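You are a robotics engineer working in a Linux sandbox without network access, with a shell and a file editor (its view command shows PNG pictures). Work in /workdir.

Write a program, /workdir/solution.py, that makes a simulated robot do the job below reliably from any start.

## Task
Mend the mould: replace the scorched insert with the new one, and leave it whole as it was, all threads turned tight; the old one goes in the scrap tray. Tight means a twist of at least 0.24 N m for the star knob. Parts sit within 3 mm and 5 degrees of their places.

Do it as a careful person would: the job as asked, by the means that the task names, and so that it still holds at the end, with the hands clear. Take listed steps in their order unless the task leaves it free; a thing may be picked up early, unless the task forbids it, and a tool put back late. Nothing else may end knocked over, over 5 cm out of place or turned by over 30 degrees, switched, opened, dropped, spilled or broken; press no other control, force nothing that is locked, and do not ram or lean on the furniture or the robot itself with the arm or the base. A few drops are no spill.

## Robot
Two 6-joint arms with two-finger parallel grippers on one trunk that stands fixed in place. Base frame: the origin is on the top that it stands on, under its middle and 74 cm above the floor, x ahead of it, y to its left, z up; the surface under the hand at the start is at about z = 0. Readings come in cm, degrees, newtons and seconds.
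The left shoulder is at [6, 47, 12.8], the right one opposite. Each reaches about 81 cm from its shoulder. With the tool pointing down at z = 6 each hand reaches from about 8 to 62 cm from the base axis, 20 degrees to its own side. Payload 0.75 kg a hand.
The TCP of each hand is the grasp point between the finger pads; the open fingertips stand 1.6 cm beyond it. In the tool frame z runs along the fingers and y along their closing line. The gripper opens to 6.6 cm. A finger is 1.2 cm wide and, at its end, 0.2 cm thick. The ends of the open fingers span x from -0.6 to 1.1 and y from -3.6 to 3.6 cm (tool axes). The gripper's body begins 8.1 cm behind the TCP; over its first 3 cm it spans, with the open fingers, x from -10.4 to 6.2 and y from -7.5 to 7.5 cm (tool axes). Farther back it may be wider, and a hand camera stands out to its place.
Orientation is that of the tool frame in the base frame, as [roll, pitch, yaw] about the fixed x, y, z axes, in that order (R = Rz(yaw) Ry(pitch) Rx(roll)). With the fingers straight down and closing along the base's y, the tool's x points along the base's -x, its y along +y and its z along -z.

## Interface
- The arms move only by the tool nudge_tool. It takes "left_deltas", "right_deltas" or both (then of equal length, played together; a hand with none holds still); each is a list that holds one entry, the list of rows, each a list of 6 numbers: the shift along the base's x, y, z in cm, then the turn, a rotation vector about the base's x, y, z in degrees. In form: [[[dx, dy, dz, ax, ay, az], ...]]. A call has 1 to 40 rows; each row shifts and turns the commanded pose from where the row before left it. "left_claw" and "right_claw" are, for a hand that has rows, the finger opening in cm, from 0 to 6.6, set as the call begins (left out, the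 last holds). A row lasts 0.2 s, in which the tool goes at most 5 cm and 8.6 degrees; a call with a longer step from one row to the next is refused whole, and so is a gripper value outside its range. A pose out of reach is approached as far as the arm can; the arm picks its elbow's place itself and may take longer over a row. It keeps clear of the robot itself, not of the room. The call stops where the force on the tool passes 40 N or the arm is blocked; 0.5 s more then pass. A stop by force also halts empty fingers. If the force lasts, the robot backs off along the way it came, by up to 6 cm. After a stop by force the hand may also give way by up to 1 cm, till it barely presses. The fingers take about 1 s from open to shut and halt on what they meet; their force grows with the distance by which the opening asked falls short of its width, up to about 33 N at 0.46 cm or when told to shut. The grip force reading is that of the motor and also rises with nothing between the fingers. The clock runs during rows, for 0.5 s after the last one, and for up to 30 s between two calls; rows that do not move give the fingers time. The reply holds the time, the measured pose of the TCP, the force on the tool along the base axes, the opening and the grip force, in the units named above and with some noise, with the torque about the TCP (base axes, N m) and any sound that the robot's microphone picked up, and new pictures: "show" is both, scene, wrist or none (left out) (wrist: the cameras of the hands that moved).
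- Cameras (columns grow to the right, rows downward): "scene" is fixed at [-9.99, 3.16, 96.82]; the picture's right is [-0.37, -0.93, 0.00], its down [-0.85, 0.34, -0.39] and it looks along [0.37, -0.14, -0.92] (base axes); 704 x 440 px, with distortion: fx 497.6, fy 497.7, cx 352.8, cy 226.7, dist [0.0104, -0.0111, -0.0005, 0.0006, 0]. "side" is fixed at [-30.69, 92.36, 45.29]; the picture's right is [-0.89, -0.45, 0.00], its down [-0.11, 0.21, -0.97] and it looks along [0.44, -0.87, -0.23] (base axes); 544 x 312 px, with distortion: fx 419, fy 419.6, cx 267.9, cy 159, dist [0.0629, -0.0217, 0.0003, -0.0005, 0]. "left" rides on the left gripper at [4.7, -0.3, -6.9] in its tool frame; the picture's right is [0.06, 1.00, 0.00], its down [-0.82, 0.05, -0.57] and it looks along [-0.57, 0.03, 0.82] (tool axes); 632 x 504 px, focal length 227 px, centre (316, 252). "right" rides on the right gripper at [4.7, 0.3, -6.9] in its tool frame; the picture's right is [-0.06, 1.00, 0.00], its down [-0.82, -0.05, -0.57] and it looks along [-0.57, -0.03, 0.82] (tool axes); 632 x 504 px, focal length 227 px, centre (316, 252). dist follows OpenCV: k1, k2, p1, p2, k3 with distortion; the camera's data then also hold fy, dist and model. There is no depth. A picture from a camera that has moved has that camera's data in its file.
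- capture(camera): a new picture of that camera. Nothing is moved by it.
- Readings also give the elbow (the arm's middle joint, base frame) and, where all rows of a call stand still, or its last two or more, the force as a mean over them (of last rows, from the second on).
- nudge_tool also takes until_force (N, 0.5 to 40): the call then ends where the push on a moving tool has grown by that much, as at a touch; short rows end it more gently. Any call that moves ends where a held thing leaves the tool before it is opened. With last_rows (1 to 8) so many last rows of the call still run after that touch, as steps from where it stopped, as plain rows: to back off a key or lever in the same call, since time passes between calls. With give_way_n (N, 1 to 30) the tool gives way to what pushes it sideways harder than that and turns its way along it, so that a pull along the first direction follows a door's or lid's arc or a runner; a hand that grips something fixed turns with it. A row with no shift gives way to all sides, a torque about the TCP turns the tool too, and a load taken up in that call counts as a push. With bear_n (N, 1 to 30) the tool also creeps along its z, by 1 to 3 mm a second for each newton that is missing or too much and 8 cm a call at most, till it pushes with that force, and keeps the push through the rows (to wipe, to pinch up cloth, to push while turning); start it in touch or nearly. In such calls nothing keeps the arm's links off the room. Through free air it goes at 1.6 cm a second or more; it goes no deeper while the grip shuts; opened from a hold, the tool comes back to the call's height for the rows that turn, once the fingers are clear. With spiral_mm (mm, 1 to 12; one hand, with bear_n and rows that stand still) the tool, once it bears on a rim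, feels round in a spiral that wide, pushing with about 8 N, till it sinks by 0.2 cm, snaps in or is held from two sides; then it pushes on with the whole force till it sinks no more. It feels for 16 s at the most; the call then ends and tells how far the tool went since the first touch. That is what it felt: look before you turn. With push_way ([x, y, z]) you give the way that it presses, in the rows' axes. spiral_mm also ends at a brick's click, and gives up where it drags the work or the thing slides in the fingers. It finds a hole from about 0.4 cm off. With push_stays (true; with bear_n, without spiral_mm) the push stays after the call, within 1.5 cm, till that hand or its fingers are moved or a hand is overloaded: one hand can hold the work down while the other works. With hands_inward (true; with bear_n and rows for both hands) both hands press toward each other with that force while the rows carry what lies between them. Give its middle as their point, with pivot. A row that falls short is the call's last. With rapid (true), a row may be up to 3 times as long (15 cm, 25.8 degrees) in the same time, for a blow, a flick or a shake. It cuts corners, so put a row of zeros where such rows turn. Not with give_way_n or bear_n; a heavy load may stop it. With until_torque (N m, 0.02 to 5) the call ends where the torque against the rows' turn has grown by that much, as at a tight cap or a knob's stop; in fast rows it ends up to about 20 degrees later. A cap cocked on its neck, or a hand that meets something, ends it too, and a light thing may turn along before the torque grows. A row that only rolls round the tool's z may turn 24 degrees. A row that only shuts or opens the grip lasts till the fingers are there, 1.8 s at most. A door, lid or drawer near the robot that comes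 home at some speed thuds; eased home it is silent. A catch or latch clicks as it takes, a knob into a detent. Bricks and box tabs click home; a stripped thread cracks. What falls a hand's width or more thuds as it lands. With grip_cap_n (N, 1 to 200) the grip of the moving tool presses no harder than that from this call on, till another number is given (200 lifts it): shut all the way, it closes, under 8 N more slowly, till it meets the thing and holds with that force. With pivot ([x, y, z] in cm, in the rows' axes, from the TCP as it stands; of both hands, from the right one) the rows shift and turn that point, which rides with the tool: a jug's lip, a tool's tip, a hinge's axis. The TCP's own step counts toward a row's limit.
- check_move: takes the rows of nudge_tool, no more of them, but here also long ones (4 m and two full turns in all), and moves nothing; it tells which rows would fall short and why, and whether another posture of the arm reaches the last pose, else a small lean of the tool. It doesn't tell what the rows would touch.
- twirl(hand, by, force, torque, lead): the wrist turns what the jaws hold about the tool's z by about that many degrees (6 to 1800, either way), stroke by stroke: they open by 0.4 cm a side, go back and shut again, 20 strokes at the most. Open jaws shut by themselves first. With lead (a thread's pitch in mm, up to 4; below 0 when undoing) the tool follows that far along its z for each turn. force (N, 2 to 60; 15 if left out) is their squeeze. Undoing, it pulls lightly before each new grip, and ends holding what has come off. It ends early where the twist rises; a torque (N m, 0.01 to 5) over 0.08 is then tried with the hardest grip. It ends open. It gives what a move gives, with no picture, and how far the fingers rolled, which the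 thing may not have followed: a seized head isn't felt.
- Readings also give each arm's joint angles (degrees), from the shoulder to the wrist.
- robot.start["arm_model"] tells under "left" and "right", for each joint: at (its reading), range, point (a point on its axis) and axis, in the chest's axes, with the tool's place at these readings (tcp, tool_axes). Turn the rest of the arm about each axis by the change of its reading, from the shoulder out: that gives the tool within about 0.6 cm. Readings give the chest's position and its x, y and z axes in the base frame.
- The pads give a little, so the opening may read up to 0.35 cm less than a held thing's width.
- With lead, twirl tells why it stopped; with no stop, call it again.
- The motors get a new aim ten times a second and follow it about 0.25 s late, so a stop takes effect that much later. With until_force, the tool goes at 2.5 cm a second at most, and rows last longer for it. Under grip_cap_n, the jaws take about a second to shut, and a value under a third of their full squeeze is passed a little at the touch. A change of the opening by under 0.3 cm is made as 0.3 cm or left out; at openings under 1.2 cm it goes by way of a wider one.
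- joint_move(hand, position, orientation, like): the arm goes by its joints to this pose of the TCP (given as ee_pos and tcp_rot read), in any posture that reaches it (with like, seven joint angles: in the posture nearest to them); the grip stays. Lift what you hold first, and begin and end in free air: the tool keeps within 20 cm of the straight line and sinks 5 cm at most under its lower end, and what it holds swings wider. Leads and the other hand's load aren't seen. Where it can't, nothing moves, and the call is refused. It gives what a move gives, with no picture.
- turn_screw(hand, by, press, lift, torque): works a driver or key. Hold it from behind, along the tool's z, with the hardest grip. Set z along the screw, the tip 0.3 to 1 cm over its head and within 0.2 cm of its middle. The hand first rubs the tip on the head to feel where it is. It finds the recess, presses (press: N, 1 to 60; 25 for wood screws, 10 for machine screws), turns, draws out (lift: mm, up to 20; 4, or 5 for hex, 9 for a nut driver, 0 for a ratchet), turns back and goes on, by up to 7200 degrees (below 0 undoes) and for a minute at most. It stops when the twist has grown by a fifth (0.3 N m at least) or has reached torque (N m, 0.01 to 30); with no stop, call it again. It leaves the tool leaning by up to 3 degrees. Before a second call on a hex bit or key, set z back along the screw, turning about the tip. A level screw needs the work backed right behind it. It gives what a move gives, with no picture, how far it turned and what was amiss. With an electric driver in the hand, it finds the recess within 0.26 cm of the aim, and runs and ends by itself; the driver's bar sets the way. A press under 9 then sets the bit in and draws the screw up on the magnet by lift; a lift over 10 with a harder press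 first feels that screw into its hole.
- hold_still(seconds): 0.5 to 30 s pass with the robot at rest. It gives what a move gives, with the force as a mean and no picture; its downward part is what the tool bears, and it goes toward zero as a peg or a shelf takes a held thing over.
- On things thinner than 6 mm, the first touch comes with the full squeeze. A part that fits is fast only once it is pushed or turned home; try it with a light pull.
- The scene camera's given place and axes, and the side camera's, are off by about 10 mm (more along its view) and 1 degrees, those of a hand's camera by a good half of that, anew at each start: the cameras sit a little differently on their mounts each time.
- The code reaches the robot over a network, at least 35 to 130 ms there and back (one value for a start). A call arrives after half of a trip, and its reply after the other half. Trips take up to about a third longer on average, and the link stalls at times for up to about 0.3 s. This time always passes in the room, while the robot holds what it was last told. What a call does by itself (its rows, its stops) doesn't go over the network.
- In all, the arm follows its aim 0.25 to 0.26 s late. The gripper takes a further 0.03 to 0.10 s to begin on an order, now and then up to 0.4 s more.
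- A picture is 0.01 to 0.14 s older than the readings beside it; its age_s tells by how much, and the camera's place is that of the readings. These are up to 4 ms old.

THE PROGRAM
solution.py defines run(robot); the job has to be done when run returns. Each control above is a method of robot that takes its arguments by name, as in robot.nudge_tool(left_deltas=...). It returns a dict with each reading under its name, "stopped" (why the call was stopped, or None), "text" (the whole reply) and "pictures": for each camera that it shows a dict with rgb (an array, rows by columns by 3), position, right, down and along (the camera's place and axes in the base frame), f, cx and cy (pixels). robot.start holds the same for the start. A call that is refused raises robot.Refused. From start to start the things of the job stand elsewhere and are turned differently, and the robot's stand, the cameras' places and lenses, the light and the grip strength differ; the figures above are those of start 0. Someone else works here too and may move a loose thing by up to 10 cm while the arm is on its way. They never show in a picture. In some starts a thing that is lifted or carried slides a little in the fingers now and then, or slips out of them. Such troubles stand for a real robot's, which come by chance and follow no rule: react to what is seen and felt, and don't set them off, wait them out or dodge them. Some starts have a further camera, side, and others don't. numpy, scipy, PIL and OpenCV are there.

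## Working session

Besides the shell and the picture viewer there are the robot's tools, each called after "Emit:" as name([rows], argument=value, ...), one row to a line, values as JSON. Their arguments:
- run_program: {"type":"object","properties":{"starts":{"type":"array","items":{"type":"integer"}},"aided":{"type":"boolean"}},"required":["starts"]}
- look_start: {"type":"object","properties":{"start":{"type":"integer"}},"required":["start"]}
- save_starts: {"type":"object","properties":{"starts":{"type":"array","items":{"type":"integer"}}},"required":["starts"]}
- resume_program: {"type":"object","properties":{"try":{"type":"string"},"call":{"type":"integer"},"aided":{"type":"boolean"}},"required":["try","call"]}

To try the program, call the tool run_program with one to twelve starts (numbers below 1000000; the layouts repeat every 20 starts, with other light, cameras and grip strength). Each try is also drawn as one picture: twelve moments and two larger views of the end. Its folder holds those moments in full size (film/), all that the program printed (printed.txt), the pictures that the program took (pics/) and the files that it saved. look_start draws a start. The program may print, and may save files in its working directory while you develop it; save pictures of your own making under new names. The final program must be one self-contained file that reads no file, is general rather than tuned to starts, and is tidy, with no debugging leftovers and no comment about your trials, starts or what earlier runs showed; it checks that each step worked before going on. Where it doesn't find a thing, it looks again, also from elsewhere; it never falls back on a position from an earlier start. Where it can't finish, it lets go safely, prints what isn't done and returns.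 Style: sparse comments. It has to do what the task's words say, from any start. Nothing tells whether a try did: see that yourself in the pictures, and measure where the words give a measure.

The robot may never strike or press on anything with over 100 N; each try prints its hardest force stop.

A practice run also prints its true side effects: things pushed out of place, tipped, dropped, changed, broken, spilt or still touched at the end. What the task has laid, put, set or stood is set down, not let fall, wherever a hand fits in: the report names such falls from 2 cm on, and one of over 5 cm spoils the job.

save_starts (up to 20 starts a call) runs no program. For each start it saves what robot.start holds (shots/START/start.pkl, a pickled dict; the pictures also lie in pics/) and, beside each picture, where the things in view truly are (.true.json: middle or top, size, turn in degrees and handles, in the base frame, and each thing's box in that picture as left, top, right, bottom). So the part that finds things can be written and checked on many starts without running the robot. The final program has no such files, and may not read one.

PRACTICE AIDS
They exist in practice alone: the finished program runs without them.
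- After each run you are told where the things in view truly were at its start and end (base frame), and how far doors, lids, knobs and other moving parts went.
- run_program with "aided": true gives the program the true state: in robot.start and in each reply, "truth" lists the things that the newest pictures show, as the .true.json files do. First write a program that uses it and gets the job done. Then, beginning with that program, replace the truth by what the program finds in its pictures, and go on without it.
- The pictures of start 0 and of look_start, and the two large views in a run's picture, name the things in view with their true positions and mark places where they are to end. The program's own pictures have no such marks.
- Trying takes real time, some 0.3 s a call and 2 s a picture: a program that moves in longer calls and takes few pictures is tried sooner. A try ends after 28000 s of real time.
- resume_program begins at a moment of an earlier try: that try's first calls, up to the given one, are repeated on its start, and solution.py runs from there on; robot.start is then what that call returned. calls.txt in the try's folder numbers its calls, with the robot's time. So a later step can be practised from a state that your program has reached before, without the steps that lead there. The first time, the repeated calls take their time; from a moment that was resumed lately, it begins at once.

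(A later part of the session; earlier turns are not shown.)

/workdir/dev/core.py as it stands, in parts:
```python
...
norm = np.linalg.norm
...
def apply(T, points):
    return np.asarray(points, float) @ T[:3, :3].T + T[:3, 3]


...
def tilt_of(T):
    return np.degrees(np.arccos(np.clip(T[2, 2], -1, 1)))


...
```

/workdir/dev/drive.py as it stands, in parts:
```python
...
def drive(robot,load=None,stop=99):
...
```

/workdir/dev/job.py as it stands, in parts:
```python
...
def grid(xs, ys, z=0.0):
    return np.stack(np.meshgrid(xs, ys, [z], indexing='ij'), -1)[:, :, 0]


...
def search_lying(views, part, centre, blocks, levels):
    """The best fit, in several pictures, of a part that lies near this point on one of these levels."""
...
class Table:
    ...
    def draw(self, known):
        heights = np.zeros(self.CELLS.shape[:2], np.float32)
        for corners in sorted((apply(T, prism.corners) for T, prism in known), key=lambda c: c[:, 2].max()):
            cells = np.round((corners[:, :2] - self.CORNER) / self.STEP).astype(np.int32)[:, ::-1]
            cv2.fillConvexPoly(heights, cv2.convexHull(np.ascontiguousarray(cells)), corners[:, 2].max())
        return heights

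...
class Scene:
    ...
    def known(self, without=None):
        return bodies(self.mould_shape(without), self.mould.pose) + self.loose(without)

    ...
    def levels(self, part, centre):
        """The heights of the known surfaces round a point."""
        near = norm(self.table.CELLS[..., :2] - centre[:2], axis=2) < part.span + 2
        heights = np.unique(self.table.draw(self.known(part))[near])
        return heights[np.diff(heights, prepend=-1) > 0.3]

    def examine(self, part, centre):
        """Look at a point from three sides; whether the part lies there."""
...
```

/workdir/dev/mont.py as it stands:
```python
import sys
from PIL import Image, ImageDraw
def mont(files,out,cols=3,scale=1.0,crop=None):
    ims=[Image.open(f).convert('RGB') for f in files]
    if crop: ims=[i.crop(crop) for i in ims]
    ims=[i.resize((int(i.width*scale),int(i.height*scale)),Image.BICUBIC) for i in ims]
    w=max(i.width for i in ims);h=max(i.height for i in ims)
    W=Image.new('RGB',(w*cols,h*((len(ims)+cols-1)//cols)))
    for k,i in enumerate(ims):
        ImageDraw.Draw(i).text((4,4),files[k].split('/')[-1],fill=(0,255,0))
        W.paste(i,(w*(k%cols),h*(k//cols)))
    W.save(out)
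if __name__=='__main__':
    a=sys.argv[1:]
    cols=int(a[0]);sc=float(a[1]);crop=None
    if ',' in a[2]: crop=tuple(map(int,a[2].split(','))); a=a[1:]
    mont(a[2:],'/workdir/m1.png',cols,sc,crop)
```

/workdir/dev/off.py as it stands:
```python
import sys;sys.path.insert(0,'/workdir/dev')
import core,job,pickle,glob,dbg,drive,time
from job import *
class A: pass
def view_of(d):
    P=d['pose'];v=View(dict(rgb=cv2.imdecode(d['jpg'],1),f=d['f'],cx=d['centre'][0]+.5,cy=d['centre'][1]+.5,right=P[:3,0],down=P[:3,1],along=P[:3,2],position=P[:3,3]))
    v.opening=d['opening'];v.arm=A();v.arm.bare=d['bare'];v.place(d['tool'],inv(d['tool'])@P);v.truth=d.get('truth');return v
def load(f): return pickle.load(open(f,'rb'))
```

```bash
cd /workdir; sed -n 780,1120p dev/job.py; cat dev/drive.py dev/mess.py dev/t6.py
```

```text
            arm.go(arm.rest, speed=3)
            arm.parked = True
        turned = self.mould.pose @ upright(0, 0, 0, np.angle(sum(travels), deg=True))
        for arm, read in zip(self.arms, last):
            arm.error = gap(read, turned @ inv(self.mould.pose) @ moved(read, arm.error))
        shift = np.r_[np.mean([arm.error[:2] for arm in self.arms], 0), 0]
        self.mould.pose = shifted(turned, -shift)
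        for arm in self.arms:
            arm.error[:3] -= shift
        note('anchor', untwist(self.mould.pose), [arm.error for arm in self.arms])

    def map_table(self, views):
        for view in views:
            view.place(moved(view.read, view.arm.error), view.arm.mount)
            fit = best_fit(view, self.mould.shape, self.mould.pose, [0.3] * 3 + [1.2] * 3, 15, about=frame(view.tool[:3, 3]))
            if fit.match > 0.35 and fit.count > 200:
                view.place(self.mould.pose @ inv(fit.pose) @ view.tool, view.arm.mount)
        self.table = Table()
        self.table.add(views, self.known())
        places = self.table.CELLS[(self.table.ground < 11) & (self.table.draw(self.known()) == 0)]
        for thing in (self.tray, self.new):
            fit = max((search(view, thing, places) for view in views), key=lambda fit: fit.match * np.sqrt(fit.count))
            note(thing.name, fit.pose is not None and untwist(fit.pose), fit.match, fit.count)
            thing.pose, thing.lost = (level(fit.pose), False) if fit.match > 0.3 else (None, True)
        self.table.add([], self.known())
        for thing in (self.tray, self.new):
            if thing.lost:
                self.find(thing)

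    def room_for_plate(self):
        """The hand that is to take the plate off, and the room that it will need on the table."""
        arms, hold = self.arms_at(self.mould.pose), inv(hand_down([0, 0, self.plate.grip], 0))
        options = [(arm, self.spot_for(arm, self.plate, hold, self.mould.pose, [arm])) for arm in arms]
        options = [(arm, spot) for arm, spot in options if spot is not None]
        if not options:
            return arms[0], []
        arm, spot = min(options, key=lambda o: norm(gap(self.mould.pose, o[1])[:2]) + o[0].distance(self.mould.pose) / 2)
        return arm, bodies(PLATE[:1], spot)

    def wind(self, arm, to):
        """Roll the open hand until its last joint stands at this angle."""
        arm.roll(to - arm.q[5] * arm.side)

    def follow(self, arm, knob):
        """Centre the open fingers on a knob again, if they have drifted."""
        def goal():
            return hand_down(self.pose_of(knob)[:3, 3] + [0, 0, knob.grip], yaw_of(arm.pose))

        miss = gap(arm.pose, goal())
        if norm(miss[:2]) > 0.25 or abs(miss[2]) > 0.35:
            self.wind(arm, yaw_of(self.mould.pose) - arm.facing(arm.pose))
            self.track(arm)
            arm.settle(goal(), 0.09, 0.13)

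    def stroke(self, arm, knob, by, **options):
        """Grip a knob and turn it; False if it resisted."""
        self.follow(arm, knob)
        self.wind(arm, 150 * np.sign(by) - by)
        self.grip(arm, knob, knob.sides[0][1])
        done = arm.roll(by, **options)
        note('stroke', arm.name, by, arm.opening, arm.twist, arm.force, arm.pose[:3, 3] - self.pose_of(knob)[:3, 3])
        self.turned(knob, by)
        return done

    def turned(self, knob, by):
        knob.undone = max(knob.undone + by, 0)
        knob.seat = shifted(knob.home, [0, 0, min(knob.undone, THREAD) / 360 * PITCH])

    def unscrew(self, knob):
        """Turn a knob until a light pull lifts it off."""
        arm = self.arms_at(self.pose_of(knob))[0]
        self.close_in(arm, knob, 0)
        for k in range(16):
            self.stroke(arm, knob, 300 if k and knob.undone < THREAD else 180)
            if knob.undone > THREAD + 60:
                before = arm.pose
                if arm.feel(before[2, 3] + 0.7, firm=5.5):
                    knob.seat = shifted(knob.seat, arm.pose[:3, 3] - before[:3, 3])
                    self.take(arm, knob)
                    self.inspect(arm, arm.look())
                    return
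                arm.relax()
            arm.claw(4.4)
        raise Trouble('a star knob does not come off')

    def undo(self, knob):
        takers, keep_free = self.arms_at(self.mould.pose @ knob.home), self.room_for_plate()[1]
        if knob.seat is not None:
            self.unscrew(knob)
        if not self.stands_ready(knob, takers):
            self.set_aside(knob, takers, keep_free)

    def open_mould(self):
        takers = self.arms_at(self.mould.pose) if self.plate.seat is None else [self.room_for_plate()[0]]
        if not self.stands_ready(self.plate, takers):
            self.set_aside(self.plate, takers)

    def find_scorched(self):
        arm = min(self.arms, key=lambda arm: arm.distance(self.tray.pose) + arm.distance(self.mould.pose))
        face = np.array([[x, y, 2.4] for x in (-0.8, 0.8) for y in (-1.2, -0.4, 0.4, 1.2)])
        arm.claw(6.6)
        for x, y in ((0, 2), (-3, 6), (1, 4)):
            self.travel(arm, hand_down(self.mould.pose[:3, 3] + [x, y * arm.side, 13], yaw_of(self.mould.pose)))
            view = self.track(arm)
            tones = [view.tones(apply(self.pose_of(insert), face)) for insert in self.inserts]
            shine = np.median(np.array(tones) @ [0.5, 0, 1], axis=1)
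            note('shine', shine)
            if np.median(shine) - shine.min() > 0.4:
                self.old = self.inserts[shine.argmin()]
                self.old.name, self.old.colour, self.new.home = 'scorched insert', 'brown', self.old.home
                return
        raise Trouble('no insert looks scorched')

    def scrapped(self):
        if self.old.seat is not None or self.old.lost or self.holder(self.old):
            return False
        middle = apply(inv(self.tray.pose) @ self.old.pose, [0, 0, self.old.middle])
        return (abs(middle) < [4.9, 3.4, 2.3]).all()

    def scrap(self):
        if self.scrapped():
            return
        arm = self.fetch(self.old, self.arms_at(self.tray.pose))
        rest = self.old.resting(arm.hold) if tilt_of(arm.hold) > 160 else hand_down([0, 0, 3], 0) @ arm.hold
        rest = shifted(rest, [0, 0, TRAY_FLOOR - apply(rest, self.old.corners)[:, 2].min()])

        def goal(z, turn):
            return self.tray.pose @ upright(0, 0, z, turn) @ rest @ inv(arm.hold)

        def cost(turn):
            points = apply(goal(0, turn), HAND_BODY)
            room = min(self.table.clearance(self.table.heights(self.known()), points), trunk_clearance(points), 1.5)
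            return abs(wrap(yaw_of(goal(0, turn)) - yaw_of(arm.pose))) / 400 - room + 99 * (not arm.reaches(goal(0, turn)))

        for _ in range(4):
            turn = min((90, 270, 0, 180), key=lambda turn: cost(turn) + (turn % 180 == 0) / 3)
            self.travel(arm, goal(4.2, turn))
            if self.sight(arm, self.tray) < 1.5:
                break
        else:
            raise Trouble('the scrap tray does not stay in one place')
        self.inspect(arm, arm.look())
        arm.go(goal(4.2, turn), goal(1.2, turn))
        if self.sight(arm, self.tray) > 1.5 or not self.lower(arm, TRAY_FLOOR) and self.foot(arm) > 1.5:
            raise Trouble('the scorched insert does not get into the tray')
        self.release(arm)
        self.withdraw(arm)
        self.sight(arm, self.tray)
        self.sight(arm, self.old)
        if not self.scrapped():
            raise self.old.missing('is not in the tray')

    def hover(self, arm, heights, yaw):
        """Bring the held part over its home, looking again at each of these heights."""
        part = arm.held

        def goal(z):
            return self.mould.pose @ upright(*part.home[:2, 3], z, yaw) @ inv(arm.hold)

        for z in heights:
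            if z > STUD_TOP + 1:
                self.travel(arm, goal(z))
                arm.sync()
            else:
                arm.settle(goal(z), 0.15, 0.2, 1.5)
            self.track(arm)
            if not part.square(arm.hold):
                raise Trouble(f'the {part.name} has slid in the fingers')
        arm.settle(goal(heights[-1]), 0.05, 0.15)

    def fit_new(self):
        if self.new.seat is not None:
            return
        arm = self.fetch(self.new, self.arms_at(self.mould.pose @ self.new.home))
        yaw = -90 * arm.side + 180 * round(yaw_of(arm.hold) / 180)
        self.hover(arm, (7.5, 4.5, 3.0), yaw)
        for k in range(4):
            if self.lower(arm, POCKET_FLOOR):
                break
            if k and self.foot(arm) < POCKET_RIM + 0.3:
                arm.seek()
                note('spiral', self.foot(arm))
                if self.foot(arm) < POCKET_FLOOR + 0.35:
                    break
            self.raise_to(arm, 3.0)
            self.hover(arm, (3.0,), yaw)
        else:
            raise Trouble('the new insert does not go into its pocket')
        self.release(arm, self.new.home)
        arm.claw(6.6)
        self.check_home(arm, self.new)

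    def raise_to(self, arm, height):
        arm.feel(arm.pose[2, 3] - self.foot(arm) + max(height, self.foot(arm) + 0.2), firm=8)

    def close_mould(self):
        if self.plate.seat is not None:
            return
        arm = self.fetch(self.plate, self.arms_at(self.mould.pose))
        self.hover(arm, (7.6, 6.5), 0)
        for _ in range(4):
            if self.lower(arm, PLATE_SEAT):
                break
            height = 5.3 if self.foot(arm) < 5.6 else 6.5
            self.raise_to(arm, height)
            self.hover(arm, (height,), 0)
        if self.foot(arm) > 5.6:
            raise Trouble('the top plate does not go over its studs')
        self.release(arm, self.plate.home)
        arm.go(shifted(arm.pose, [0, 0, 3]), claw=6.6)
        self.check_home(arm, self.plate)

    def run_on(self, knob):
        """Start a knob on its stud and turn it down to half a turn short of the plate."""
        if knob.seat is not None:
            if knob.undone < 360:
                return
            self.unscrew(knob)
        stud = self.mould.pose @ knob.home
        arm = self.fetch(knob, self.arms_at(stud))
        for _ in range(3):
            self.hover(arm, (7.6, 6.6), arm.facing(stud) + 40 + yaw_of(hand_down([0, 0, 0], 0) @ arm.hold))
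            self.lower(arm, STUD_TOP, step=0.12)
            arm.roll(-180, until_torque=0.25)
            note('started', arm.name, arm.opening, arm.twist, arm.force, self.foot(arm))
            if not arm.feel(arm.pose[2, 3] + 0.5, firm=5.5):
                break
        else:
            raise Trouble('a star knob does not catch on its thread')
        arm.let_go()
        knob.undone, knob.phase = THREAD, None
        self.turned(knob, -180)
        arm.relax()
        arm.claw(4.4)
        while knob.undone > 180:
            if not self.stroke(arm, knob, -300, until_torque=0.25):
                raise knob.missing('runs stiffly')
            arm.claw(4.4)

    def tighten(self, knob, torque, back=0):
        """Turn a knob in small steps until it resists with this torque; how far it went."""
        arm = self.arms_at(self.pose_of(knob))[0]
        if norm(arm.pose[:3, 3] - self.pose_of(knob)[:3, 3] - [0, 0, knob.grip]) > 1:
            self.close_in(arm, knob, 0)
        total = 0
        out = []
        for _ in range(6):
            self.follow(arm, knob)
            # Gripped anew as it was let go, the knob isn't wrenched by the closing fingers.
            self.wind(arm, 4 + (150 if knob.phase is None else wrap(knob.phase - 60, 180) + 60))
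            arm.roll(-4)
            friction = -arm.twist
            self.grip(arm, knob, knob.sides[0][1])
            while arm.q[5] * arm.side > -160 and -arm.twist < friction + torque:
                step = 10 if -arm.twist < friction + 0.07 and torque < 0.2 else 4
                arm.roll(-step)
                total += step
                out.append(round(float(-arm.twist), 2))
            tight = -arm.twist >= friction + torque
            arm.roll(back * tight - arm.twist * 15)
            knob.phase = arm.q[5] * arm.side
            arm.claw(4.4)
            if tight:
                note('tighten', arm.name, total, friction, arm.gripped, out)
                self.turned(knob, -THREAD)
                return total
        raise Trouble('a star knob does not come tight')

    def fasten(self):
        """Draw both knobs down in turn, so that the plate stays flat."""
        first, second = self.knobs
        if any(knob.seat is None or knob.undone > 360 for knob in self.knobs):
            for knob in self.knobs:
                self.run_on(knob)
        if second.phase is None:
            self.tighten(second, 0.15, back=60)
            self.tighten(first, 0.15)
        self.tighten(second, 0.4)
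        for k, knob in enumerate([first, second] * 3):
            if self.tighten(knob, 0.4) <= 24 and k:
                return
        raise Trouble('the star knobs do not stay tight')

    def clear_hands(self):
        for arm in self.arms:
            if arm.held:
                try:
                    self.put(arm, [arm])
                except Trouble:
                    if arm.held:
                        self.lower(arm, 0)
                        self.release(arm)
            if not arm.parked:
                self.withdraw(arm)
                if self.table:
                    self.park(arm)

    def steps(self):
        first, second = self.knobs
        return [('find the parts', self.survey),
                ('take off the first star knob', lambda: self.undo(first)),
                ('take off the second star knob', lambda: self.undo(second)),
                ('lift off the top plate', self.open_mould),
                ('tell the scorched insert', self.find_scorched),
                ('put it in the scrap tray', self.scrap),
                ('fit the new insert', self.fit_new),
                ('put the top plate back', self.close_mould),
                ('run on the first star knob', lambda: self.run_on(first)),
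                ('run on the second star knob', lambda: self.run_on(second)),
                ('tighten both', self.fasten),
                ('clear the hands', self.clear_hands)]

    def attempt(self, step):
        """Do a step, recovering and beginning it again after each trouble; the last trouble if it can't be done."""
        for k in range(7):
            try:
                if k:
                    self.recover()
                return step()
            except Trouble as trouble:
                note('trouble', trouble)
                last = trouble
        return last


def run(robot):
    job = Job(robot)
    steps = job.steps()
    for k, (_, step) in enumerate(steps):
        trouble = job.attempt(step)
        if trouble:
            print(f'Stopped because {trouble}. Not done: ' + ', '.join(what for what, _ in steps[k:]) + '.')
            for thing in job.parts + [job.tray, job.mould]:
                thing.lost = False
            job.attempt(job.clear_hands)
            return
    print('The mould is mended, and the scorched insert lies in the scrap tray.')
import sys;sys.path.insert(0,'/workdir/dev')
import core,job,dbg,pickle,time,os,traceback,copy
from core import *
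class Count:
    def __init__(s,robot,n=0): s.r=robot;s.n=n;s.start=robot.start;s.Refused=robot.Refused;s.last=robot.start
    def __getattr__(s,k):
        if k.startswith('__'): raise AttributeError(k)
        f=getattr(s.r,k)
        def g(**kw):
            s.n+=1;r=f(**kw);s.last=r;return r
        return g
    def __getstate__(s): return {'n':s.n}
NAMES={'top plate':'mould top plate'}
def pack(v):
    return dict(jpg=cv2.imencode('.png',v.rgb)[1],pose=v.pose,tool=v.tool,f=v.f,centre=v.centre,opening=v.opening,bare=v.arm.bare,arm=v.arm.name,truth=getattr(v,'truth',None))
def hook(robot,J):
    log=dbg.logger();ll=open('learn.txt','a');os.makedirs('v',exist_ok=True)
    look=core.Arm.look
    def look2(a):
        v=look(a);v.truth=a.reply.get('truth');return v
    core.Arm.look=look2
    def note(*a):
        if a[0]=='learn': print(a[1],*np.round(np.hstack(a[2:]),3),file=ll,flush=True)
        elif a[0]=='PIC':
            v,items,blocks,tag=a[1:];items=[i for i in items if i[1] is not None]
            cv2.imwrite('v/%04d_%s.jpg'%(robot.n,tag),dbg.draw(core,v,items,2,blocks)[...,::-1],[1,80])
            A=v.arm;pickle.dump(dict(pack(v),M=J.mould.pose,hold=A.hold if A.held else None,fits=[i[1] for i in items]),open('v/%04d_%s.pkl'%(robot.n,tag),'wb'))
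        elif a[0]=='VIEWS':
            views,part,centre,pose=a[1:];tag='patches' if pose is None else 'examine'
            if pose is not None: cv2.imwrite('v/%04d_%s.jpg'%(robot.n,tag),dbg.grid([dbg.draw(core,v,[(part.shape,pose)],2,J.known(part)) for v in views],3)[...,::-1],[1,80])
            pickle.dump(dict(views=[pack(v) for v in views],J=strip(J),part=J.parts.index(part),centre=centre,pose=pose),open('v/%04d_%s.pkl'%(robot.n,tag),'wb'))
        elif a[0]=='TRUTH':
            A,th,T=a[1:];tr=A.reply.get('truth') or []
            b=[t for t in tr if t['name']=='mould bolster']
            if b: J.true_mould=upright(*b[0]['centre'][:2],0,b[0]['yaw']+90)
            c=[t for t in tr if (t['name']==NAMES.get(th.name,th.name) or 'insert' in t['name'] and 'insert' in th.name) and 'centre' in t]
            if c and hasattr(J,'true_mould'):
                h={'top plate':1.85,'star knob':1.15,'scrap tray':1.4}.get(th.name,1.2);p=apply(J.true_mould@inv(J.mould.pose)@T,[0,0,h]);t=min(c,key=lambda t:norm(t['centre']-p))
                log('      true-fit',t['centre']-p,'true',t['centre'],'yaw',t['yaw'],'tilt',t['tilt'],'fit tilt',tilt_of(T),'mould',J.true_mould[:2,3],yaw_of(J.true_mould))
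        else: log('%4d %5.0f'%(robot.n,robot.last['time']),*a)
    core.HOOK[0]=note;return note
def strip(J):
    for a in J.arms: a.reply={k:v for k,v in a.reply.items() if k!='pictures'}
    return J
def dump(J,tag): pickle.dump(strip(J),open('%s%d_%d.pkl'%(tag,J.step,J.arms[0].robot.n),'wb'))
def drive(robot,load=None,stop=99):
    again=False
    if load:
        J=pickle.load(open(load,'rb'));R=J.arms[0].robot;R.__init__(robot,R.n);again='/rc' in load
    else: R=Count(robot);J=job.Job(R);J.step=0
    note=hook(R,J);t0=time.time()
    recover=job.Job.recover
    count=[0]
    def recover2(J):
        dump(J,'rc');count[0]+=1
        if count[0]>6: raise RuntimeError('too many troubles')
        return recover(J)
    job.Job.recover=recover2
    try:
        if again: J.recover()
        while J.step<min(stop,len(J.steps())):
            w,f=J.steps()[J.step];note('=====',J.step,w,'real',time.time()-t0)
            dump(J,'ck')
            t=J.attempt(f)
            if t: raise t
            J.step+=1
        note('DONE',time.time()-t0)
    except Exception: note('FAILED',traceback.format_exc());dump(J,'tr')
"""Practice only: lay a part down gently on its side or on the mould, then let the program find it and stand it up."""
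from drive import *
from job import *
import job as jm
def lay(J,part,rng,note,on_mould=False):
    ways=jm.ways_to_grip
    def leaned(p,pose):
        for g in ways(p,pose):
            if g.tilt>=0 and 180-tilt_of(g.pose)>29 and abs(g.pose[2,1])<.3: g.cost=rng.random();g.tilt=0;yield g
    if not on_mould: jm.ways_to_grip=leaned
    try: arm=J.pick(part,J.arms)
    finally: jm.ways_to_grip=ways
    lean=0 if on_mould else -46 if arm.pose[2,0]<0 else 33
    H=J.table.heights(J.known(part));D=J.table.draw(J.known(part))
    for _ in range(3000):
        p=np.r_[(J.mould.pose if on_mould else arm.pose)[:2,3]+rng.uniform(-9,9,2),0]
        h=hand_down(p,arm.facing(frame(p))+rng.uniform(-130,130),lean);pts=apply(h@arm.hold,np.vstack([part.points,part.corners]))
        z=J.table.at(D,pts).max()
        if on_mould and (z<2 or z>5.5 or J.table.at(D,pts.mean(0))<z-.1) or not on_mould and J.table.at(H,pts).max()>0: continue
        h=shifted(h,[0,0,z-pts[:,2].min()]);P=apply(h,np.vstack([finger_points(4.4),HAND_BODY]))
        if J.table.clearance(H,P)>-.1 and trunk_clearance(P)>1.5 and arm.reaches(h) and arm.distance(h)<55: break
    else: note('lay: no place');return J.put(arm,[arm])
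    note('lay',part.name,untwist(h@arm.hold),'tilt',tilt_of(h@arm.hold),'level',z)
    J.travel(arm,shifted(h,[0,0,1.5]));arm.settle(shifted(h,[0,0,.7]),.4,.3,1.5);J.lower(arm,z);J.release(arm);J.withdraw(arm)
    part.pose=shifted(part.pose,np.r_[rng.uniform(-3,3,2),0]);part.lost=True
def practise(robot,rounds=3):
    R=Count(robot);J=job.Job(R);J.step=0;note=hook(R,J)
    rng=np.random.default_rng(int(robot.start['pictures']['left']['rgb'].sum())%100000)
    recover=job.Job.recover;count=[0]
    def recover2(J):
        dump(J,'rc');count[0]+=1
        if count[0]>14: raise RuntimeError('too many troubles')
        return recover(J)
    job.Job.recover=recover2
    try:
        for w,f in J.steps()[:2]:
            t=J.attempt(f)
            if t: raise t
        for k in range(rounds):
            part=[J.knobs[0],J.new][rng.integers(2) if k==0 else int(part is J.knobs[0])];mode=rng.choice([1,1,2,2,0]);J.step=20+k
            note('=====',J.step,part.name,'mode',mode)
            for _ in range(max(mode,1)):
                lay(J,part,rng,note,mode==0);note('--- recover');J.recover()
            takers=J.arms_at(J.mould.pose)
            t=J.attempt(lambda:J.stands_ready(part,takers) or J.set_aside(part,takers))
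            if isinstance(t,Trouble): raise t
            note('stood',part.name,untwist(part.pose))
        note('DONE')
    except Exception: note('FAILED',traceback.format_exc());dump(J,'tr')
from off import *
import multiprocessing as mp
def one(f):
    d=load(f);J=d['J'];part=J.parts[d['part']];vs=[view_of(x) for x in d['views']];t=time.time()
    fit=search_lying(vs,part,d['centre'],J.known(part),J.levels(part,d['centre']));t=time.time()-t
    im=dbg.grid([dbg.draw(core,v,[(part.shape,fit.pose)],2,J.known(part)) for v in vs],3)
    cv2.imwrite('/tmp/ex_%s_%s.jpg'%(f[14:25],f[-16:-12]),im[...,::-1])
    return f[14:],part.name,untwist(fit.pose),'%.1f'%tilt_of(fit.pose),'%.2f'%fit.match,fit.count,'%.0fs'%t,J.levels(part,d['centre'])
if __name__=='__main__':
    fs=sorted(sum((glob.glob('/workdir/runs/%s*examine.pkl'%a) for a in sys.argv[1:]),[]))
    for r in mp.Pool(2).imap(one,fs): print(*r)
```

```bash
cd /workdir; ls runs; ls runs/023_*/v/*examine.pkl | wc -l; grep -h "examine\|true-fit" runs/023_start88/log.txt | head -60; cat dev/off.py
```

```text
002_start0
003_start0
003_start14
003_start17
003_start2
003_start5
003_start9
005_start0
005_start2
006_start0
007_start0
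008_start0
009_start0
010_start0
011_start0
012_start0
013_start0
014_start1
015_start43
015_start45
016_start40
016_start41
016_start42
016_start44
016_start46
016_start47
016_start48
016_start49
016_start50
017_start51
017_start52
017_start53
017_start54
017_start55
017_start56
017_start57
017_start58
017_start59
018_start60
018_start61
019_start60
020_start61
020_start62
020_start63
020_start64
020_start65
020_start66
020_start67
020_start68
020_start69
020_start70
020_start71
020_start72
021_start73
021_start74
021_start75
021_start76
022_start63
022_start68
022_start70
022_start77
022_start78
022_start79
022_start80
022_start81
022_start82
022_start83
022_start84
022_start85
023_start86
023_start87
023_start88
023_start89
023_start90
023_start91
023_start92
023_start93
46
      true-fit [-0.05 -0.   -0.04] true [31.1, 6.4, 7.9] yaw 17.00 tilt 1 fit tilt 0.48 mould [31. -1.] -0.00
      true-fit [ 0.12 -0.04 -0.03] true [32.0, 15.5, 2.8] yaw 16.00 tilt 2 fit tilt 0.85 mould [31. -1.] -0.00
      true-fit [ 0.09 -0.09  0.02] true [32.0, 15.6, 1.2] yaw 17.00 tilt 0 fit tilt 0.08 mould [31. -1.] -0.00
      true-fit [ 0.09  0.03 -0.  ] true [20.3, -20.6, 1.2] yaw 114.00 tilt 0 fit tilt 0.49 mould [31. -1.] -0.00
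      true-fit [ 0.1  -0.02 -0.03] true [20.3, -20.6, 1.2] yaw 114.00 tilt 0 fit tilt 0.68 mould [31. -1.] -0.00
      true-fit [ 0.1  -0.05 -0.01] true [20.3, -20.6, 1.2] yaw 114.00 tilt 0 fit tilt 0.03 mould [31. -1.] -0.00
      true-fit [0.07 0.27 0.21] true [20.2, -20.6, 2.6] yaw 114.00 tilt 0 fit tilt 13.56 mould [31. -1.] -0.00
 146   283 examine new insert [ 18.5 -27.5   1.1] [ 18.28 -27.01  -0.07  -0.72  -0.37 169.04] 0.55 0.62 528
      true-fit [0.02 0.02 0.07] true [18.4, -26.9, 1.2] yaw 170.00 tilt 0 fit tilt 0.55 mould [31. -1.] -0.00
      true-fit [ 0.87  1.32 -0.31] true [32.0, 15.6, 1.2] yaw 17.00 tilt 0 fit tilt 0.50 mould [31. -1.] -0.00
      true-fit [ 0.88  1.23 -0.29] true [32.0, 15.6, 1.2] yaw 17.00 tilt 0 fit tilt 0.61 mould [31. -1.] -0.00
      true-fit [ 0.92  1.16 -0.1 ] true [32.0, 15.6, 1.2] yaw 17.00 tilt 0 fit tilt 0.69 mould [31. -1.] -0.00
      true-fit [ 0.92  1.06 -0.2 ] true [31.9, 15.5, 2.6] yaw 17.00 tilt 0 fit tilt 0.87 mould [31. -1.] -0.00
 188   366 examine star knob [10.5 39.   1.1] [  9.37  38.48   1.44  81.41  31.34 -33.01] 85.68 0.19 379
      true-fit [ 14.09 -13.56  -0.32] true [23.1, 23.8, 1.2] yaw 48.00 tilt 0 fit tilt 85.68 mould [31. -1.] -0.00
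 195   394 examine star knob [24.  23.5  1.1] [ 24.24  23.61   2.65 149.03 -61.67 -62.45] 137.11 0.27 380
      true-fit [-0.11 -0.12 -0.61] true [23.1, 23.8, 1.2] yaw 48.00 tilt 0 fit tilt 137.11 mould [31. -1.] -0.00
 201   421 examine star knob [19.86 19.6   1.5 ] [ 22.59  23.63   1.61  91.57  37.92 -84.99] 87.19 0.11 306
      true-fit [ 1.38  1.02 -0.46] true [23.1, 23.8, 1.2] yaw 48.00 tilt 0 fit tilt 87.19 mould [31. -1.] -0.00
 209   451 examine star knob [ 9.  38.5  1.1] [ 10.17  39.7    1.19  28.74  62.95 -41.62] 67.44 0.14 361
      true-fit [ 12.61 -15.14  -0.43] true [23.1, 23.8, 1.2] yaw 48.00 tilt 0 fit tilt 67.44 mould [31. -1.] -0.00
 216   482 examine star knob [12.  41.   1.1] [ 11.57  40.97   0.91  37.37  54.85 -20.11] 65.98 0.10 337
      true-fit [ 11.2  -16.47  -0.18] true [23.1, 23.8, 1.2] yaw 48.00 tilt 0 fit tilt 65.98 mould [31. -1.] -0.00
import sys;sys.path.insert(0,'/workdir/dev')
import core,job,pickle,glob,dbg,drive,time
from job import *
class A: pass
def view_of(d):
    P=d['pose'];v=View(dict(rgb=cv2.imdecode(d['jpg'],1),f=d['f'],cx=d['centre'][0]+.5,cy=d['centre'][1]+.5,right=P[:3,0],down=P[:3,1],along=P[:3,2],position=P[:3,3]))
    v.opening=d['opening'];v.arm=A();v.arm.bare=d['bare'];v.place(d['tool'],inv(d['tool'])@P);v.truth=d.get('truth');return v
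def load(f): return pickle.load(open(f,'rb'))
```

```bash
cd /workdir; python3 dev/mont.py 1 0.5 runs/023_start88/v/0195_examine.jpg; python3 -c "
import cv2;print(cv2.imread('m1.png').shape)"
```

```text
(504, 1896, 3)
```

View /workdir/m1.png

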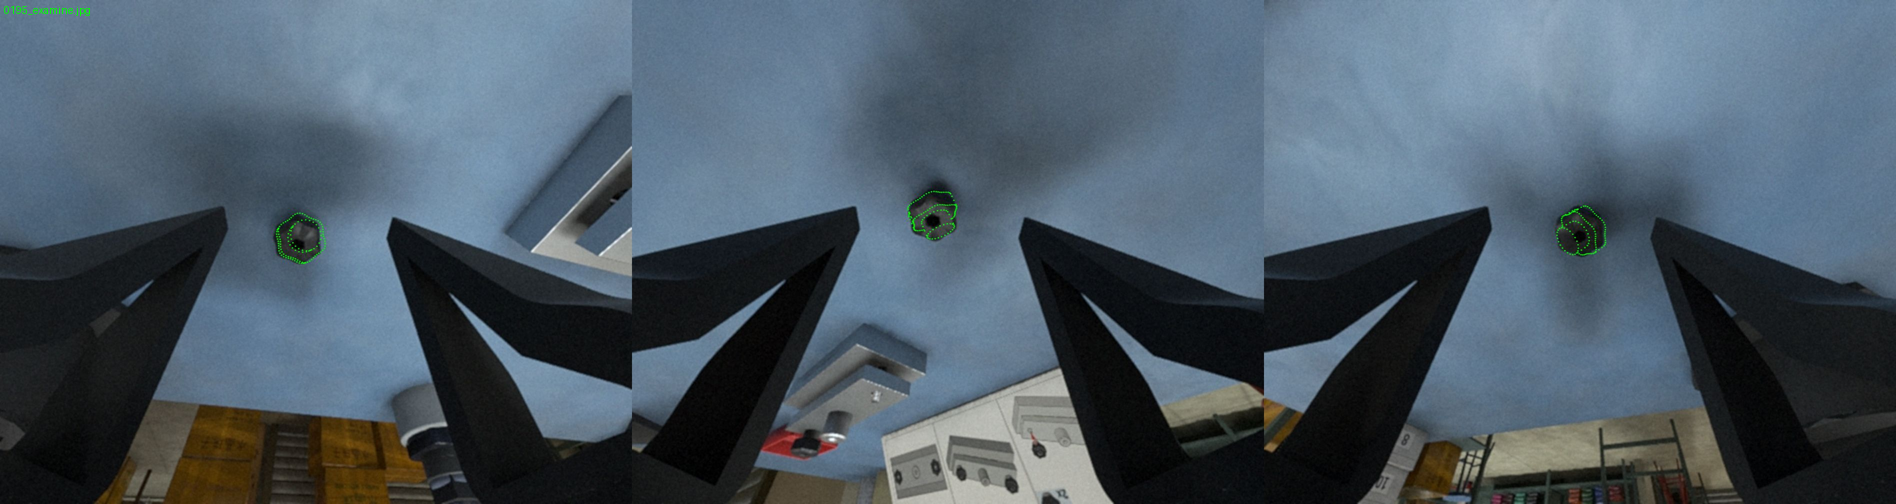

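```bash
cd /workdir; sed -n 1,200p runs/023_start88/log.txt | grep -v "feel\|stroke" | sed -n 55,125p | cut -c1-220
```

```text
 138   265 glimpse right [ 0.05 -0.15 -0.26 -0.74 -0.92  0.46] change [-0.01  0.    0.02  0.12  0.08  0.05] 0.54 56
 138   265 travel right [ 12.06 -34.25  19.02] [ 12.01 -26.33  19.  ] yaw -0.00 z 19.00 0 [19.  19.5 20.  20.5]
 140   268 glimpse right [ 0.05 -0.15 -0.27 -0.86 -1.    0.41] change [0. 0. 0. 0. 0. 0.] 0.00 0
 140   268 patches new insert [ 18.5 -27.5   1.1] [1.64]
 140   268 travel right [ 11.91 -26.49  18.56] [ 17.12 -24.83   8.7 ] yaw -62.67 z 8.70 0 [ 8.7  9.2  9.7 10.2]
 142   272 glimpse right [ 0.05 -0.12 -0.26 -0.79 -1.05  0.53] change [-0.    0.03  0.01  0.06 -0.06  0.12] 0.16 14
 142   272 travel right [ 17.03 -25.     8.77] [ 16.88 -30.03   8.7 ] yaw 57.33 z 8.70 0 [ 8.7  9.2  9.7 10.2]
 144   278 glimpse right [-0.04 -0.27 -0.06 -0.94 -0.8   0.73] change [-0.1  -0.12  0.22 -0.09  0.19  0.32] 0.48 616
 144   278 travel right [ 16.88 -30.05   8.99] [ 21.5  -27.64   8.7 ] yaw 177.33 z 8.70 0 [ 8.7  9.2  9.7 10.2]
 146   283 glimpse right [-0.04 -0.29 -0.08 -1.03 -0.78  0.69] change [ 0.01 -0.02 -0.02 -0.09  0.02 -0.04] 0.36 12
 146   283 examine new insert [ 18.5 -27.5   1.1] [ 18.28 -27.01  -0.07  -0.72  -0.37 169.04] 0.55 0.62 528
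      true-fit [0.02 0.02 0.07] true [18.4, -26.9, 1.2] yaw 170.00 tilt 0 fit tilt 0.55 mould [31. -1.] -0.00
 146   283 stood new insert [ 18.28 -27.01   0.     0.     0.   169.05]
 146   283 ===== 21 star knob mode 1
 146   283 grasp left star knob [31.5  15.65  2.14] -14.23 45.00 3.10 0 -0.31
 147   290 travel right [ 21.49 -27.73   8.53] [ 18. -33.  20.] yaw 30.00 z 8.53 0 [ 8.53  9.03  9.53 10.03]
 148   296 travel left [17.85 33.23 20.11] [26.7  16.86  7.09] yaw -14.23 z 7.09 0 [ 7.09 13.17  8.09  8.59]
 150   303 sight left star knob [31.34 14.08  0.36 -0.51 -0.07 45.48] 0.51 119
      true-fit [ 0.87  1.32 -0.31] true [32.0, 15.6, 1.2] yaw 17.00 tilt 0 fit tilt 0.50 mould [31. -1.] -0.00
 151   306 settled left 1 [ 0.03  0.19 -0.06  0.58 -0.14  0.19]
 153   308 sight left star knob [ 31.32  14.16   0.34  -0.61  -0.09 -15.72] 0.43 117
      true-fit [ 0.88  1.23 -0.29] true [32.0, 15.6, 1.2] yaw 17.00 tilt 0 fit tilt 0.61 mould [31. -1.] -0.00
 154   309 settled left 1 [ 0.02  0.   -0.03 -0.05 -0.03 -0.03]
 156   311 sight left star knob [ 31.27  14.24   0.15  -0.35   0.6  -14.83] 0.44 117
      true-fit [ 0.92  1.16 -0.1 ] true [32.0, 15.6, 1.2] yaw 17.00 tilt 0 fit tilt 0.69 mould [31. -1.] -0.00
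 160   316 settled left 4 [-0.02 -0.01 -0.09  0.06  0.23  0.03]
 163   319 inspect left star knob [1.14 0.02 1.82] [ 0.43 45.61 -0.66] 0.50 99
      true-fit [ 0.92  1.06 -0.2 ] true [31.9, 15.5, 2.6] yaw 17.00 tilt 0 fit tilt 0.87 mould [31. -1.] -0.00
 163   319 lay star knob [22.78 22.55  0.03 -0.58 -0.49 17.9 ] tilt 0.75 level 0.00
 163   319 travel left [30.69 14.35  3.74] [22.29 22.37  3.61] yaw 17.47 z 3.61 0 [3.61 5.26 4.61 5.11]
 165   323 settled left 1 [ 0.03  0.02  0.06  0.31 -0.19 -0.07]
 169   328 lower star knob 0.12 0.00
 175   334 --- recover
 178   337 travel left [17.74 20.62 13.21] [15.86 25.6  19.  ] yaw -0.00 z 13.21 0 [13.21 13.71 14.21 14.71]
 180   342 glimpse left [-0.11  0.13 -0.35 -0.84  3.52  0.78] change [-0.14 -0.04 -0.03  0.05  0.47 -0.85] 0.42 23
 180   342 travel left [15.7  25.69 19.12] [15.86 17.6  19.  ] yaw -0.00 z 19.00 0 [19.  19.5 20.  20.5]
 182   345 glimpse left [-0.08  0.14 -0.33 -0.39  3.25  1.31] change [-0.11 -0.03 -0.01  0.49  0.21 -0.31] 0.45 160
 182   345 patches star knob [10.5 39.   1.1 24.  23.5  1.1 61.  44.   1.1] [2.   1.64 1.4 ]
 182   345 travel left [15.74 17.65 19.05] [13.5  38.98 11.9 ] yaw 179.56 z 11.90 0 [11.9  12.4  14.77 13.4 ]
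 184   354 glimpse left [ 0.03  0.17 -0.32 -0.89  3.04  1.62] change [0. 0. 0. 0. 0. 0.] 0.00 0
 184   354 travel left [13.45 38.89 11.96] [ 9.02 41.61 14.23] yaw -60.44 z 13.79 1 [16.11 14.29 21.5  14.93]
 186   360 glimpse left [-0.18  0.15 -0.13 -0.61  3.21 -0.05] change [-0.21 -0.02  0.19  0.28  0.16 -1.67] 0.37 636
 186   360 travel left [ 8.9  41.58 14.41] [ 8.98 36.41 11.9 ] yaw 59.56 z 13.44 1 [16.35 20.98 14.44 14.94]
 188   366 glimpse left [-0.18  0.15 -0.13 -0.61  3.21 -0.05] change [0. 0. 0. 0. 0. 0.] 0.00 0
 188   366 examine star knob [10.5 39.   1.1] [  9.37  38.48   1.44  81.41  31.34 -33.01] 85.68 0.19 379
      true-fit [ 14.09 -13.56  -0.32] true [23.1, 23.8, 1.2] yaw 48.00 tilt 0 fit tilt 85.68 mould [31. -1.] -0.00
 188   366 travel left [ 8.88 36.51 12.  ] [26.97 23.89  8.7 ] yaw -172.49 z 11.17 0 [11.17 14.31 12.17 12.67]
 191   383 glimpse left [-0.15  0.06  0.03 -1.02  3.08  0.07] change [ 0.02 -0.09  0.16 -0.4  -0.12  0.11] 0.21 95
 191   383 travel left [26.88 23.8   8.3 ] [22.17 25.88  8.7 ] yaw -52.49 z 8.30 0 [8.3 8.8 9.3 9.8]
 193   389 glimpse left [ 0.03  0.14  0.18 -0.93  3.    2.  ] change [ 0.2  -0.01  0.31 -0.32 -0.21  2.05] 0.38 591
 193   389 travel left [22.33 25.89  9.22] [22.85 20.73  8.7 ] yaw 67.51 z 8.70 0 [ 8.7  9.2  9.7 10.2]
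 195   394 glimpse left [ 0.03  0.14  0.18 -0.93  3.    2.  ] change [0. 0. 0. 0. 0. 0.] 0.00 0
 195   394 examine star knob [24.  23.5  1.1] [ 24.24  23.61   2.65 149.03 -61.67 -62.45] 137.11 0.27 380
      true-fit [-0.11 -0.12 -0.61] true [23.1, 23.8, 1.2] yaw 48.00 tilt 0 fit tilt 137.11 mould [31. -1.] -0.00
 195   394 travel left [22.75 20.7   8.59] [22.86 19.44  9.1 ] yaw 176.90 z 8.59 0 [ 8.59  9.09  9.59 10.09]
 197   409 glimpse left [ 0.    0.24  0.14 -0.69  3.18  2.08] change [-0.02  0.1  -0.05  0.24  0.18  0.08] 0.43 56
 197   409 travel left [22.67 19.37  9.12] [18.5  22.27  9.1 ] yaw -63.10 z 9.10 0 [ 9.1  9.6 10.1 10.6]
 199   415 glimpse left [-0.15  0.22  0.22 -0.3   3.29  2.29] change [-0.17  0.08  0.03  0.64  0.3   0.29] 0.39 629
 199   415 travel left [18.21 22.27  9.3 ] [18.22 17.08  9.1 ] yaw 56.90 z 9.10 0 [ 9.1  9.6 10.1 10.6]
 201   421 glimpse left [-0.16  0.32  0.15 -0.06  3.3   2.13] change [-0.01  0.09 -0.07  0.23  0.   -0.16] 0.33 105
 201   421 examine star knob [19.86 19.6   1.5 ] [ 22.59  23.63   1.61  91.57  37.92 -84.99] 87.19 0.11 306
      true-fit [ 1.38  1.02 -0.46] true [23.1, 23.8, 1.2] yaw 48.00 tilt 0 fit tilt 87.19 mould [31. -1.] -0.00
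 201   421 travel left [18.11 17.01  9.11] [12. 22. 28.] yaw -0.00 z 9.11 0 [ 9.11  9.61 10.11 10.61]
 203   430 glimpse left [-0.3   0.07  0.16 -0.39  4.02  1.27] change [-0.16 -0.15 -0.05 -0.09  0.72 -1.02] 0.47 113
 203   430 patches star knob [ 9.  38.5  1.1 12.  41.   1.1 24.  24.   1.1 61.  45.5  1.1] [3.   3.   2.48 1.71]
 203   430 travel left [12.08 21.94 28.13] [11.82 39.51 15.29] yaw -160.33 z 15.29 0 [15.29 15.79 16.29 16.79]
 205   438 glimpse left [-0.15  0.22  0.22 -0.3   3.29  2.29] change [0. 0. 0. 0. 0. 0.] 0.00 0
 205   438 travel left [11.69 39.53 15.27] [ 7.99 41.32 13.69] yaw -70.33 z 14.78 1 [16.8  15.28 21.49 16.28]
 207   445 glimpse left [-0.43  0.31  0.29  0.4   3.57  0.38] change [-0.29  0.09  0.07  0.69  0.28 -1.91] 0.38 636
 207   445 travel left [ 7.61 41.34 13.79] [ 7.06 36.21 11.59] yaw 49.67 z 12.79 1 [16.22 20.97 13.79 14.3 ]
 209   451 glimpse left [-0.43  0.31  0.29  0.4   3.57  0.38] change [0. 0. 0. 0. 0. 0.] 0.00 0
```

```bash
cd /workdir/dev; cp core.py core_v2.py; cp job.py job_v2.py; cat > t6.py <<'E'
from off import *
import multiprocessing as mp
def one(f):
    d=load(f);J=d['J'];part=J.parts[d['part']];vs=[view_of(x) for x in d['views']];t=time.time()
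    tr=[t for v in vs for t in (v.truth or []) if 'centre' in t and (t['name']==drive.NAMES.get(part.name,part.name) or 'insert' in t['name'] and 'insert' in part.name)]
    tt=min(tr,key=lambda t:norm(t['centre'][:2]-d['centre'][:2])) if tr else None
    there=tt and norm(tt['centre'][:2]-d['centre'][:2])<3.5
    fit=search_lying(vs,part,d['centre'],J.known(part),J.levels(part,d['centre']));t=time.time()-t
    im=dbg.grid([dbg.draw(core,v,[(part.shape,fit.pose)],2,J.known(part)) for v in vs],3)
    cv2.imwrite('/tmp/ex_%s_%s.jpg'%(f[14:25],f[-16:-12]),im[...,::-1])
    return f[14:25],f[-16:-12],part.name[:9],len(vs),np.round(apply(fit.pose,[0,0,part.middle]),1),'tilt %5.1f'%tilt_of(fit.pose),'m %.2f'%fit.match,fit.count,'%.0fs'%t,J.levels(part,d['centre']),'TRUE %s %s'%(tt['centre'],tt['tilt']) if there else '--'
if __name__=='__main__':
    fs=sorted(sum((glob.glob('/workdir/runs/%s*examine.pkl'%a) for a in sys.argv[1:]),[]))
    for r in mp.Pool(2).imap(one,fs): print(*r)
E
ls ../runs/02[012]*/v/*examine.pkl | wc -l; time python3 t6.py '023*/v/0'
```

```text
20
023_start86 0132 star knob 3 [23.7 10.   6.7] tilt   1.0 m 0.57 271 36s [0.   2.6  5.25 6.05] TRUE [23.7, 9.3, 6.4] 0
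023_start86 0195 new inser 3 [ 9.2 12.5  1.1] tilt   0.2 m 0.59 492 5s [0.] TRUE [9.3, 12.0, 1.2] 0
023_start86 0232 new inser 3 [15.  22.   1.3] tilt   0.8 m 0.56 528 5s [0.] TRUE [15.1, 21.4, 1.2] 0
023_start87 0131 star knob 3 [  8.3 -37.2   1.5] tilt  84.5 m 0.16 377 11s [0.] --
023_start87 0137 star knob 3 [15.3 -5.4  1.6] tilt  59.4 m 0.27 196 20s [0.  2.4] --
023_start87 0145 star knob 3 [ 12.1 -24.5   2.3] tilt  48.5 m 0.20 249 30s [0.  0.4 2.8] --
023_start87 0156 star knob 3 [14.2 41.3  1.8] tilt  83.9 m 0.14 381 11s [0.] --
023_start87 0168 star knob 3 [10.3 38.   1.8] tilt  80.4 m 0.13 369 11s [0.] --
023_start87 0177 star knob 3 [ 59.1 -44.    1.8] tilt  54.6 m 0.13 336 11s [0.] --
023_start88 0146 new inser 3 [ 18.3 -27.    1.1] tilt   0.5 m 0.62 528 5s [0.] TRUE [18.4, -26.9, 1.2] 0
023_start88 0188 star knob 3 [ 9.4 37.   1.6] tilt  85.7 m 0.19 379 11s [0.] --
023_start88 0195 star knob 3 [23.2 23.8  1.6] tilt 137.1 m 0.27 380 11s [0.] TRUE [23.1, 23.8, 1.2] 0
023_start88 0201 star knob 3 [21.8 22.4  1.7] tilt  87.2 m 0.11 306 11s [0.] --
023_start88 0209 star knob 3 [11.1 38.7  1.8] tilt  67.4 m 0.14 361 11s [0.] --
023_start88 0216 star knob 3 [12.5 40.   1.5] tilt  66.0 m 0.10 337 10s [0.] --
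023_start89 0132 star knob 1 [65.2 42.2  1.6] tilt  62.5 m 0.28 123 4s [0.] --
023_start89 0138 star knob 3 [25.9 15.7  1.7] tilt   0.3 m 0.60 284 4s [0.] --
023_start89 0176 new inser 3 [ 18.4 -18.9   1.2] tilt   0.6 m 0.56 528 4s [0.] TRUE [18.8, -18.6, 1.2] 0
023_start89 0216 new inser 3 [ 28.9 -22.    1.2] tilt   1.0 m 0.57 492 5s [0.] TRUE [29.1, -21.7, 1.2] 0
023_start90 0136 star knob 3 [14.9 41.3  1.9] tilt  77.4 m 0.16 369 10s [0.] --
023_start90 0142 star knob 3 [23.3 26.9  1.8] tilt 138.0 m 0.29 375 10s [0.] TRUE [22.7, 26.6, 1.2] 0
023_start90 0148 star knob 3 [23.2 26.9  1.8] tilt   0.7 m 0.57 278 3s [0.] TRUE [22.7, 26.6, 1.2] 0
023_start90 0217 new inser 3 [24.1 -0.8  6.3] tilt   0.8 m 0.60 436 59s [0.   2.6  5.25 7.3 ] TRUE [23.8, -0.8, 6.4] 0
023_start91 0131 star knob 3 [28.6  7.5  6.7] tilt 138.1 m 0.37 375 35s [0.   2.6  5.25 7.33] TRUE [28.3, 7.6, 6.4] 0
023_start91 0168 star knob 3 [37.9 18.4  1.8] tilt  88.0 m 0.43 363 10s [0.] TRUE [37.3, 18.4, 1.5] 90
023_start91 0199 star knob 3 [38.2 18.   1.7] tilt 140.2 m 0.31 381 10s [0.] TRUE [38.0, 18.1, 1.2] 0
023_start91 0232 star knob 3 [38.  18.3  1.8] tilt  56.7 m 0.54 340 4s [0.] TRUE [37.4, 18.2, 1.4] 59
023_start91 0262 star knob 3 [38.  19.9  1.8] tilt 138.4 m 0.31 383 10s [0.] TRUE [37.7, 20.0, 1.2] 0
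023_start91 0292 star knob 3 [38.4 19.4  1.9] tilt  57.2 m 0.50 345 4s [0.] TRUE [38.1, 19.2, 1.4] 59
023_start91 0326 star knob 3 [37.8 19.7  1.8] tilt 141.4 m 0.34 373 10s [0.] TRUE [37.6, 19.8, 1.2] 0
023_start91 0345 star knob 3 [37.8 19.7  1.6] tilt 137.6 m 0.34 376 11s [0.] TRUE [37.6, 19.8, 1.2] 0
023_start91 0375 star knob 3 [37.5 21.5  1.7] tilt  87.6 m 0.48 363 11s [0.] TRUE [37.2, 22.0, 1.5] 90
023_start91 0406 star knob 3 [36.9 22.5  1.7] tilt 154.7 m 0.33 389 11s [0.] TRUE [36.6, 22.6, 1.2] 0
023_start91 0441 star knob 3 [37.  23.5  1.8] tilt  89.1 m 0.49 368 11s [0.] TRUE [37.1, 23.6, 1.5] 90
023_start91 0473 star knob 3 [36.9 23.1  1.7] tilt 138.2 m 0.33 383 11s [0.] TRUE [36.6, 23.1, 1.2] 0
023_start91 0503 star knob 3 [36.1 23.4  1.8] tilt  89.4 m 0.46 373 9s [0.] TRUE [36.0, 23.8, 1.5] 90
023_start91 0535 star knob 3 [37.6 24.2  1.6] tilt 163.0 m 0.36 387 9s [0.] TRUE [37.3, 24.2, 1.2] 0
023_start91 0570 star knob 3 [38.1 22.2  1.7] tilt  56.9 m 0.49 344 3s [0.] TRUE [37.9, 22.0, 1.4] 59
023_start91 0603 star knob 3 [38.  21.1  1.7] tilt   0.2 m 0.61 298 3s [0.] TRUE [37.7, 21.2, 1.2] 0
023_start91 0641 new inser 3 [11.5 10.2  1.2] tilt   0.3 m 0.60 528 4s [0.] TRUE [11.3, 10.4, 1.2] 0
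023_start91 0683 new inser 2 [ 7.3 10.4  1.4] tilt   0.2 m 0.62 300 3s [0.] TRUE [7.1, 10.8, 1.2] 0
023_start93 0131 new inser 3 [ 45.7 -16.2   1.2] tilt   0.1 m 0.67 522 4s [0.] TRUE [45.9, -16.0, 1.2] 0
023_start93 0171 star knob 3 [29.9 11.9  1.7] tilt 140.7 m 0.33 379 18s [0.  2.6] TRUE [30.2, 11.9, 1.2] 0
023_start93 0187 star knob 3 [29.9 11.9  1.8] tilt 140.1 m 0.31 381 30s [0.   2.6  5.25] TRUE [30.2, 11.9, 1.2] 0
023_start93 0224 star knob 3 [30.4 18.3  1.8] tilt  88.1 m 0.47 364 11s [0.] TRUE [31.1, 18.5, 1.5] 90
023_start93 0255 star knob 3 [27.9 18.4  1.8] tilt   0.9 m 0.60 285 4s [0.] TRUE [28.3, 18.4, 1.2] 0
real	4m35.978s
user	8m57.557s
sys	0m4.184s
```

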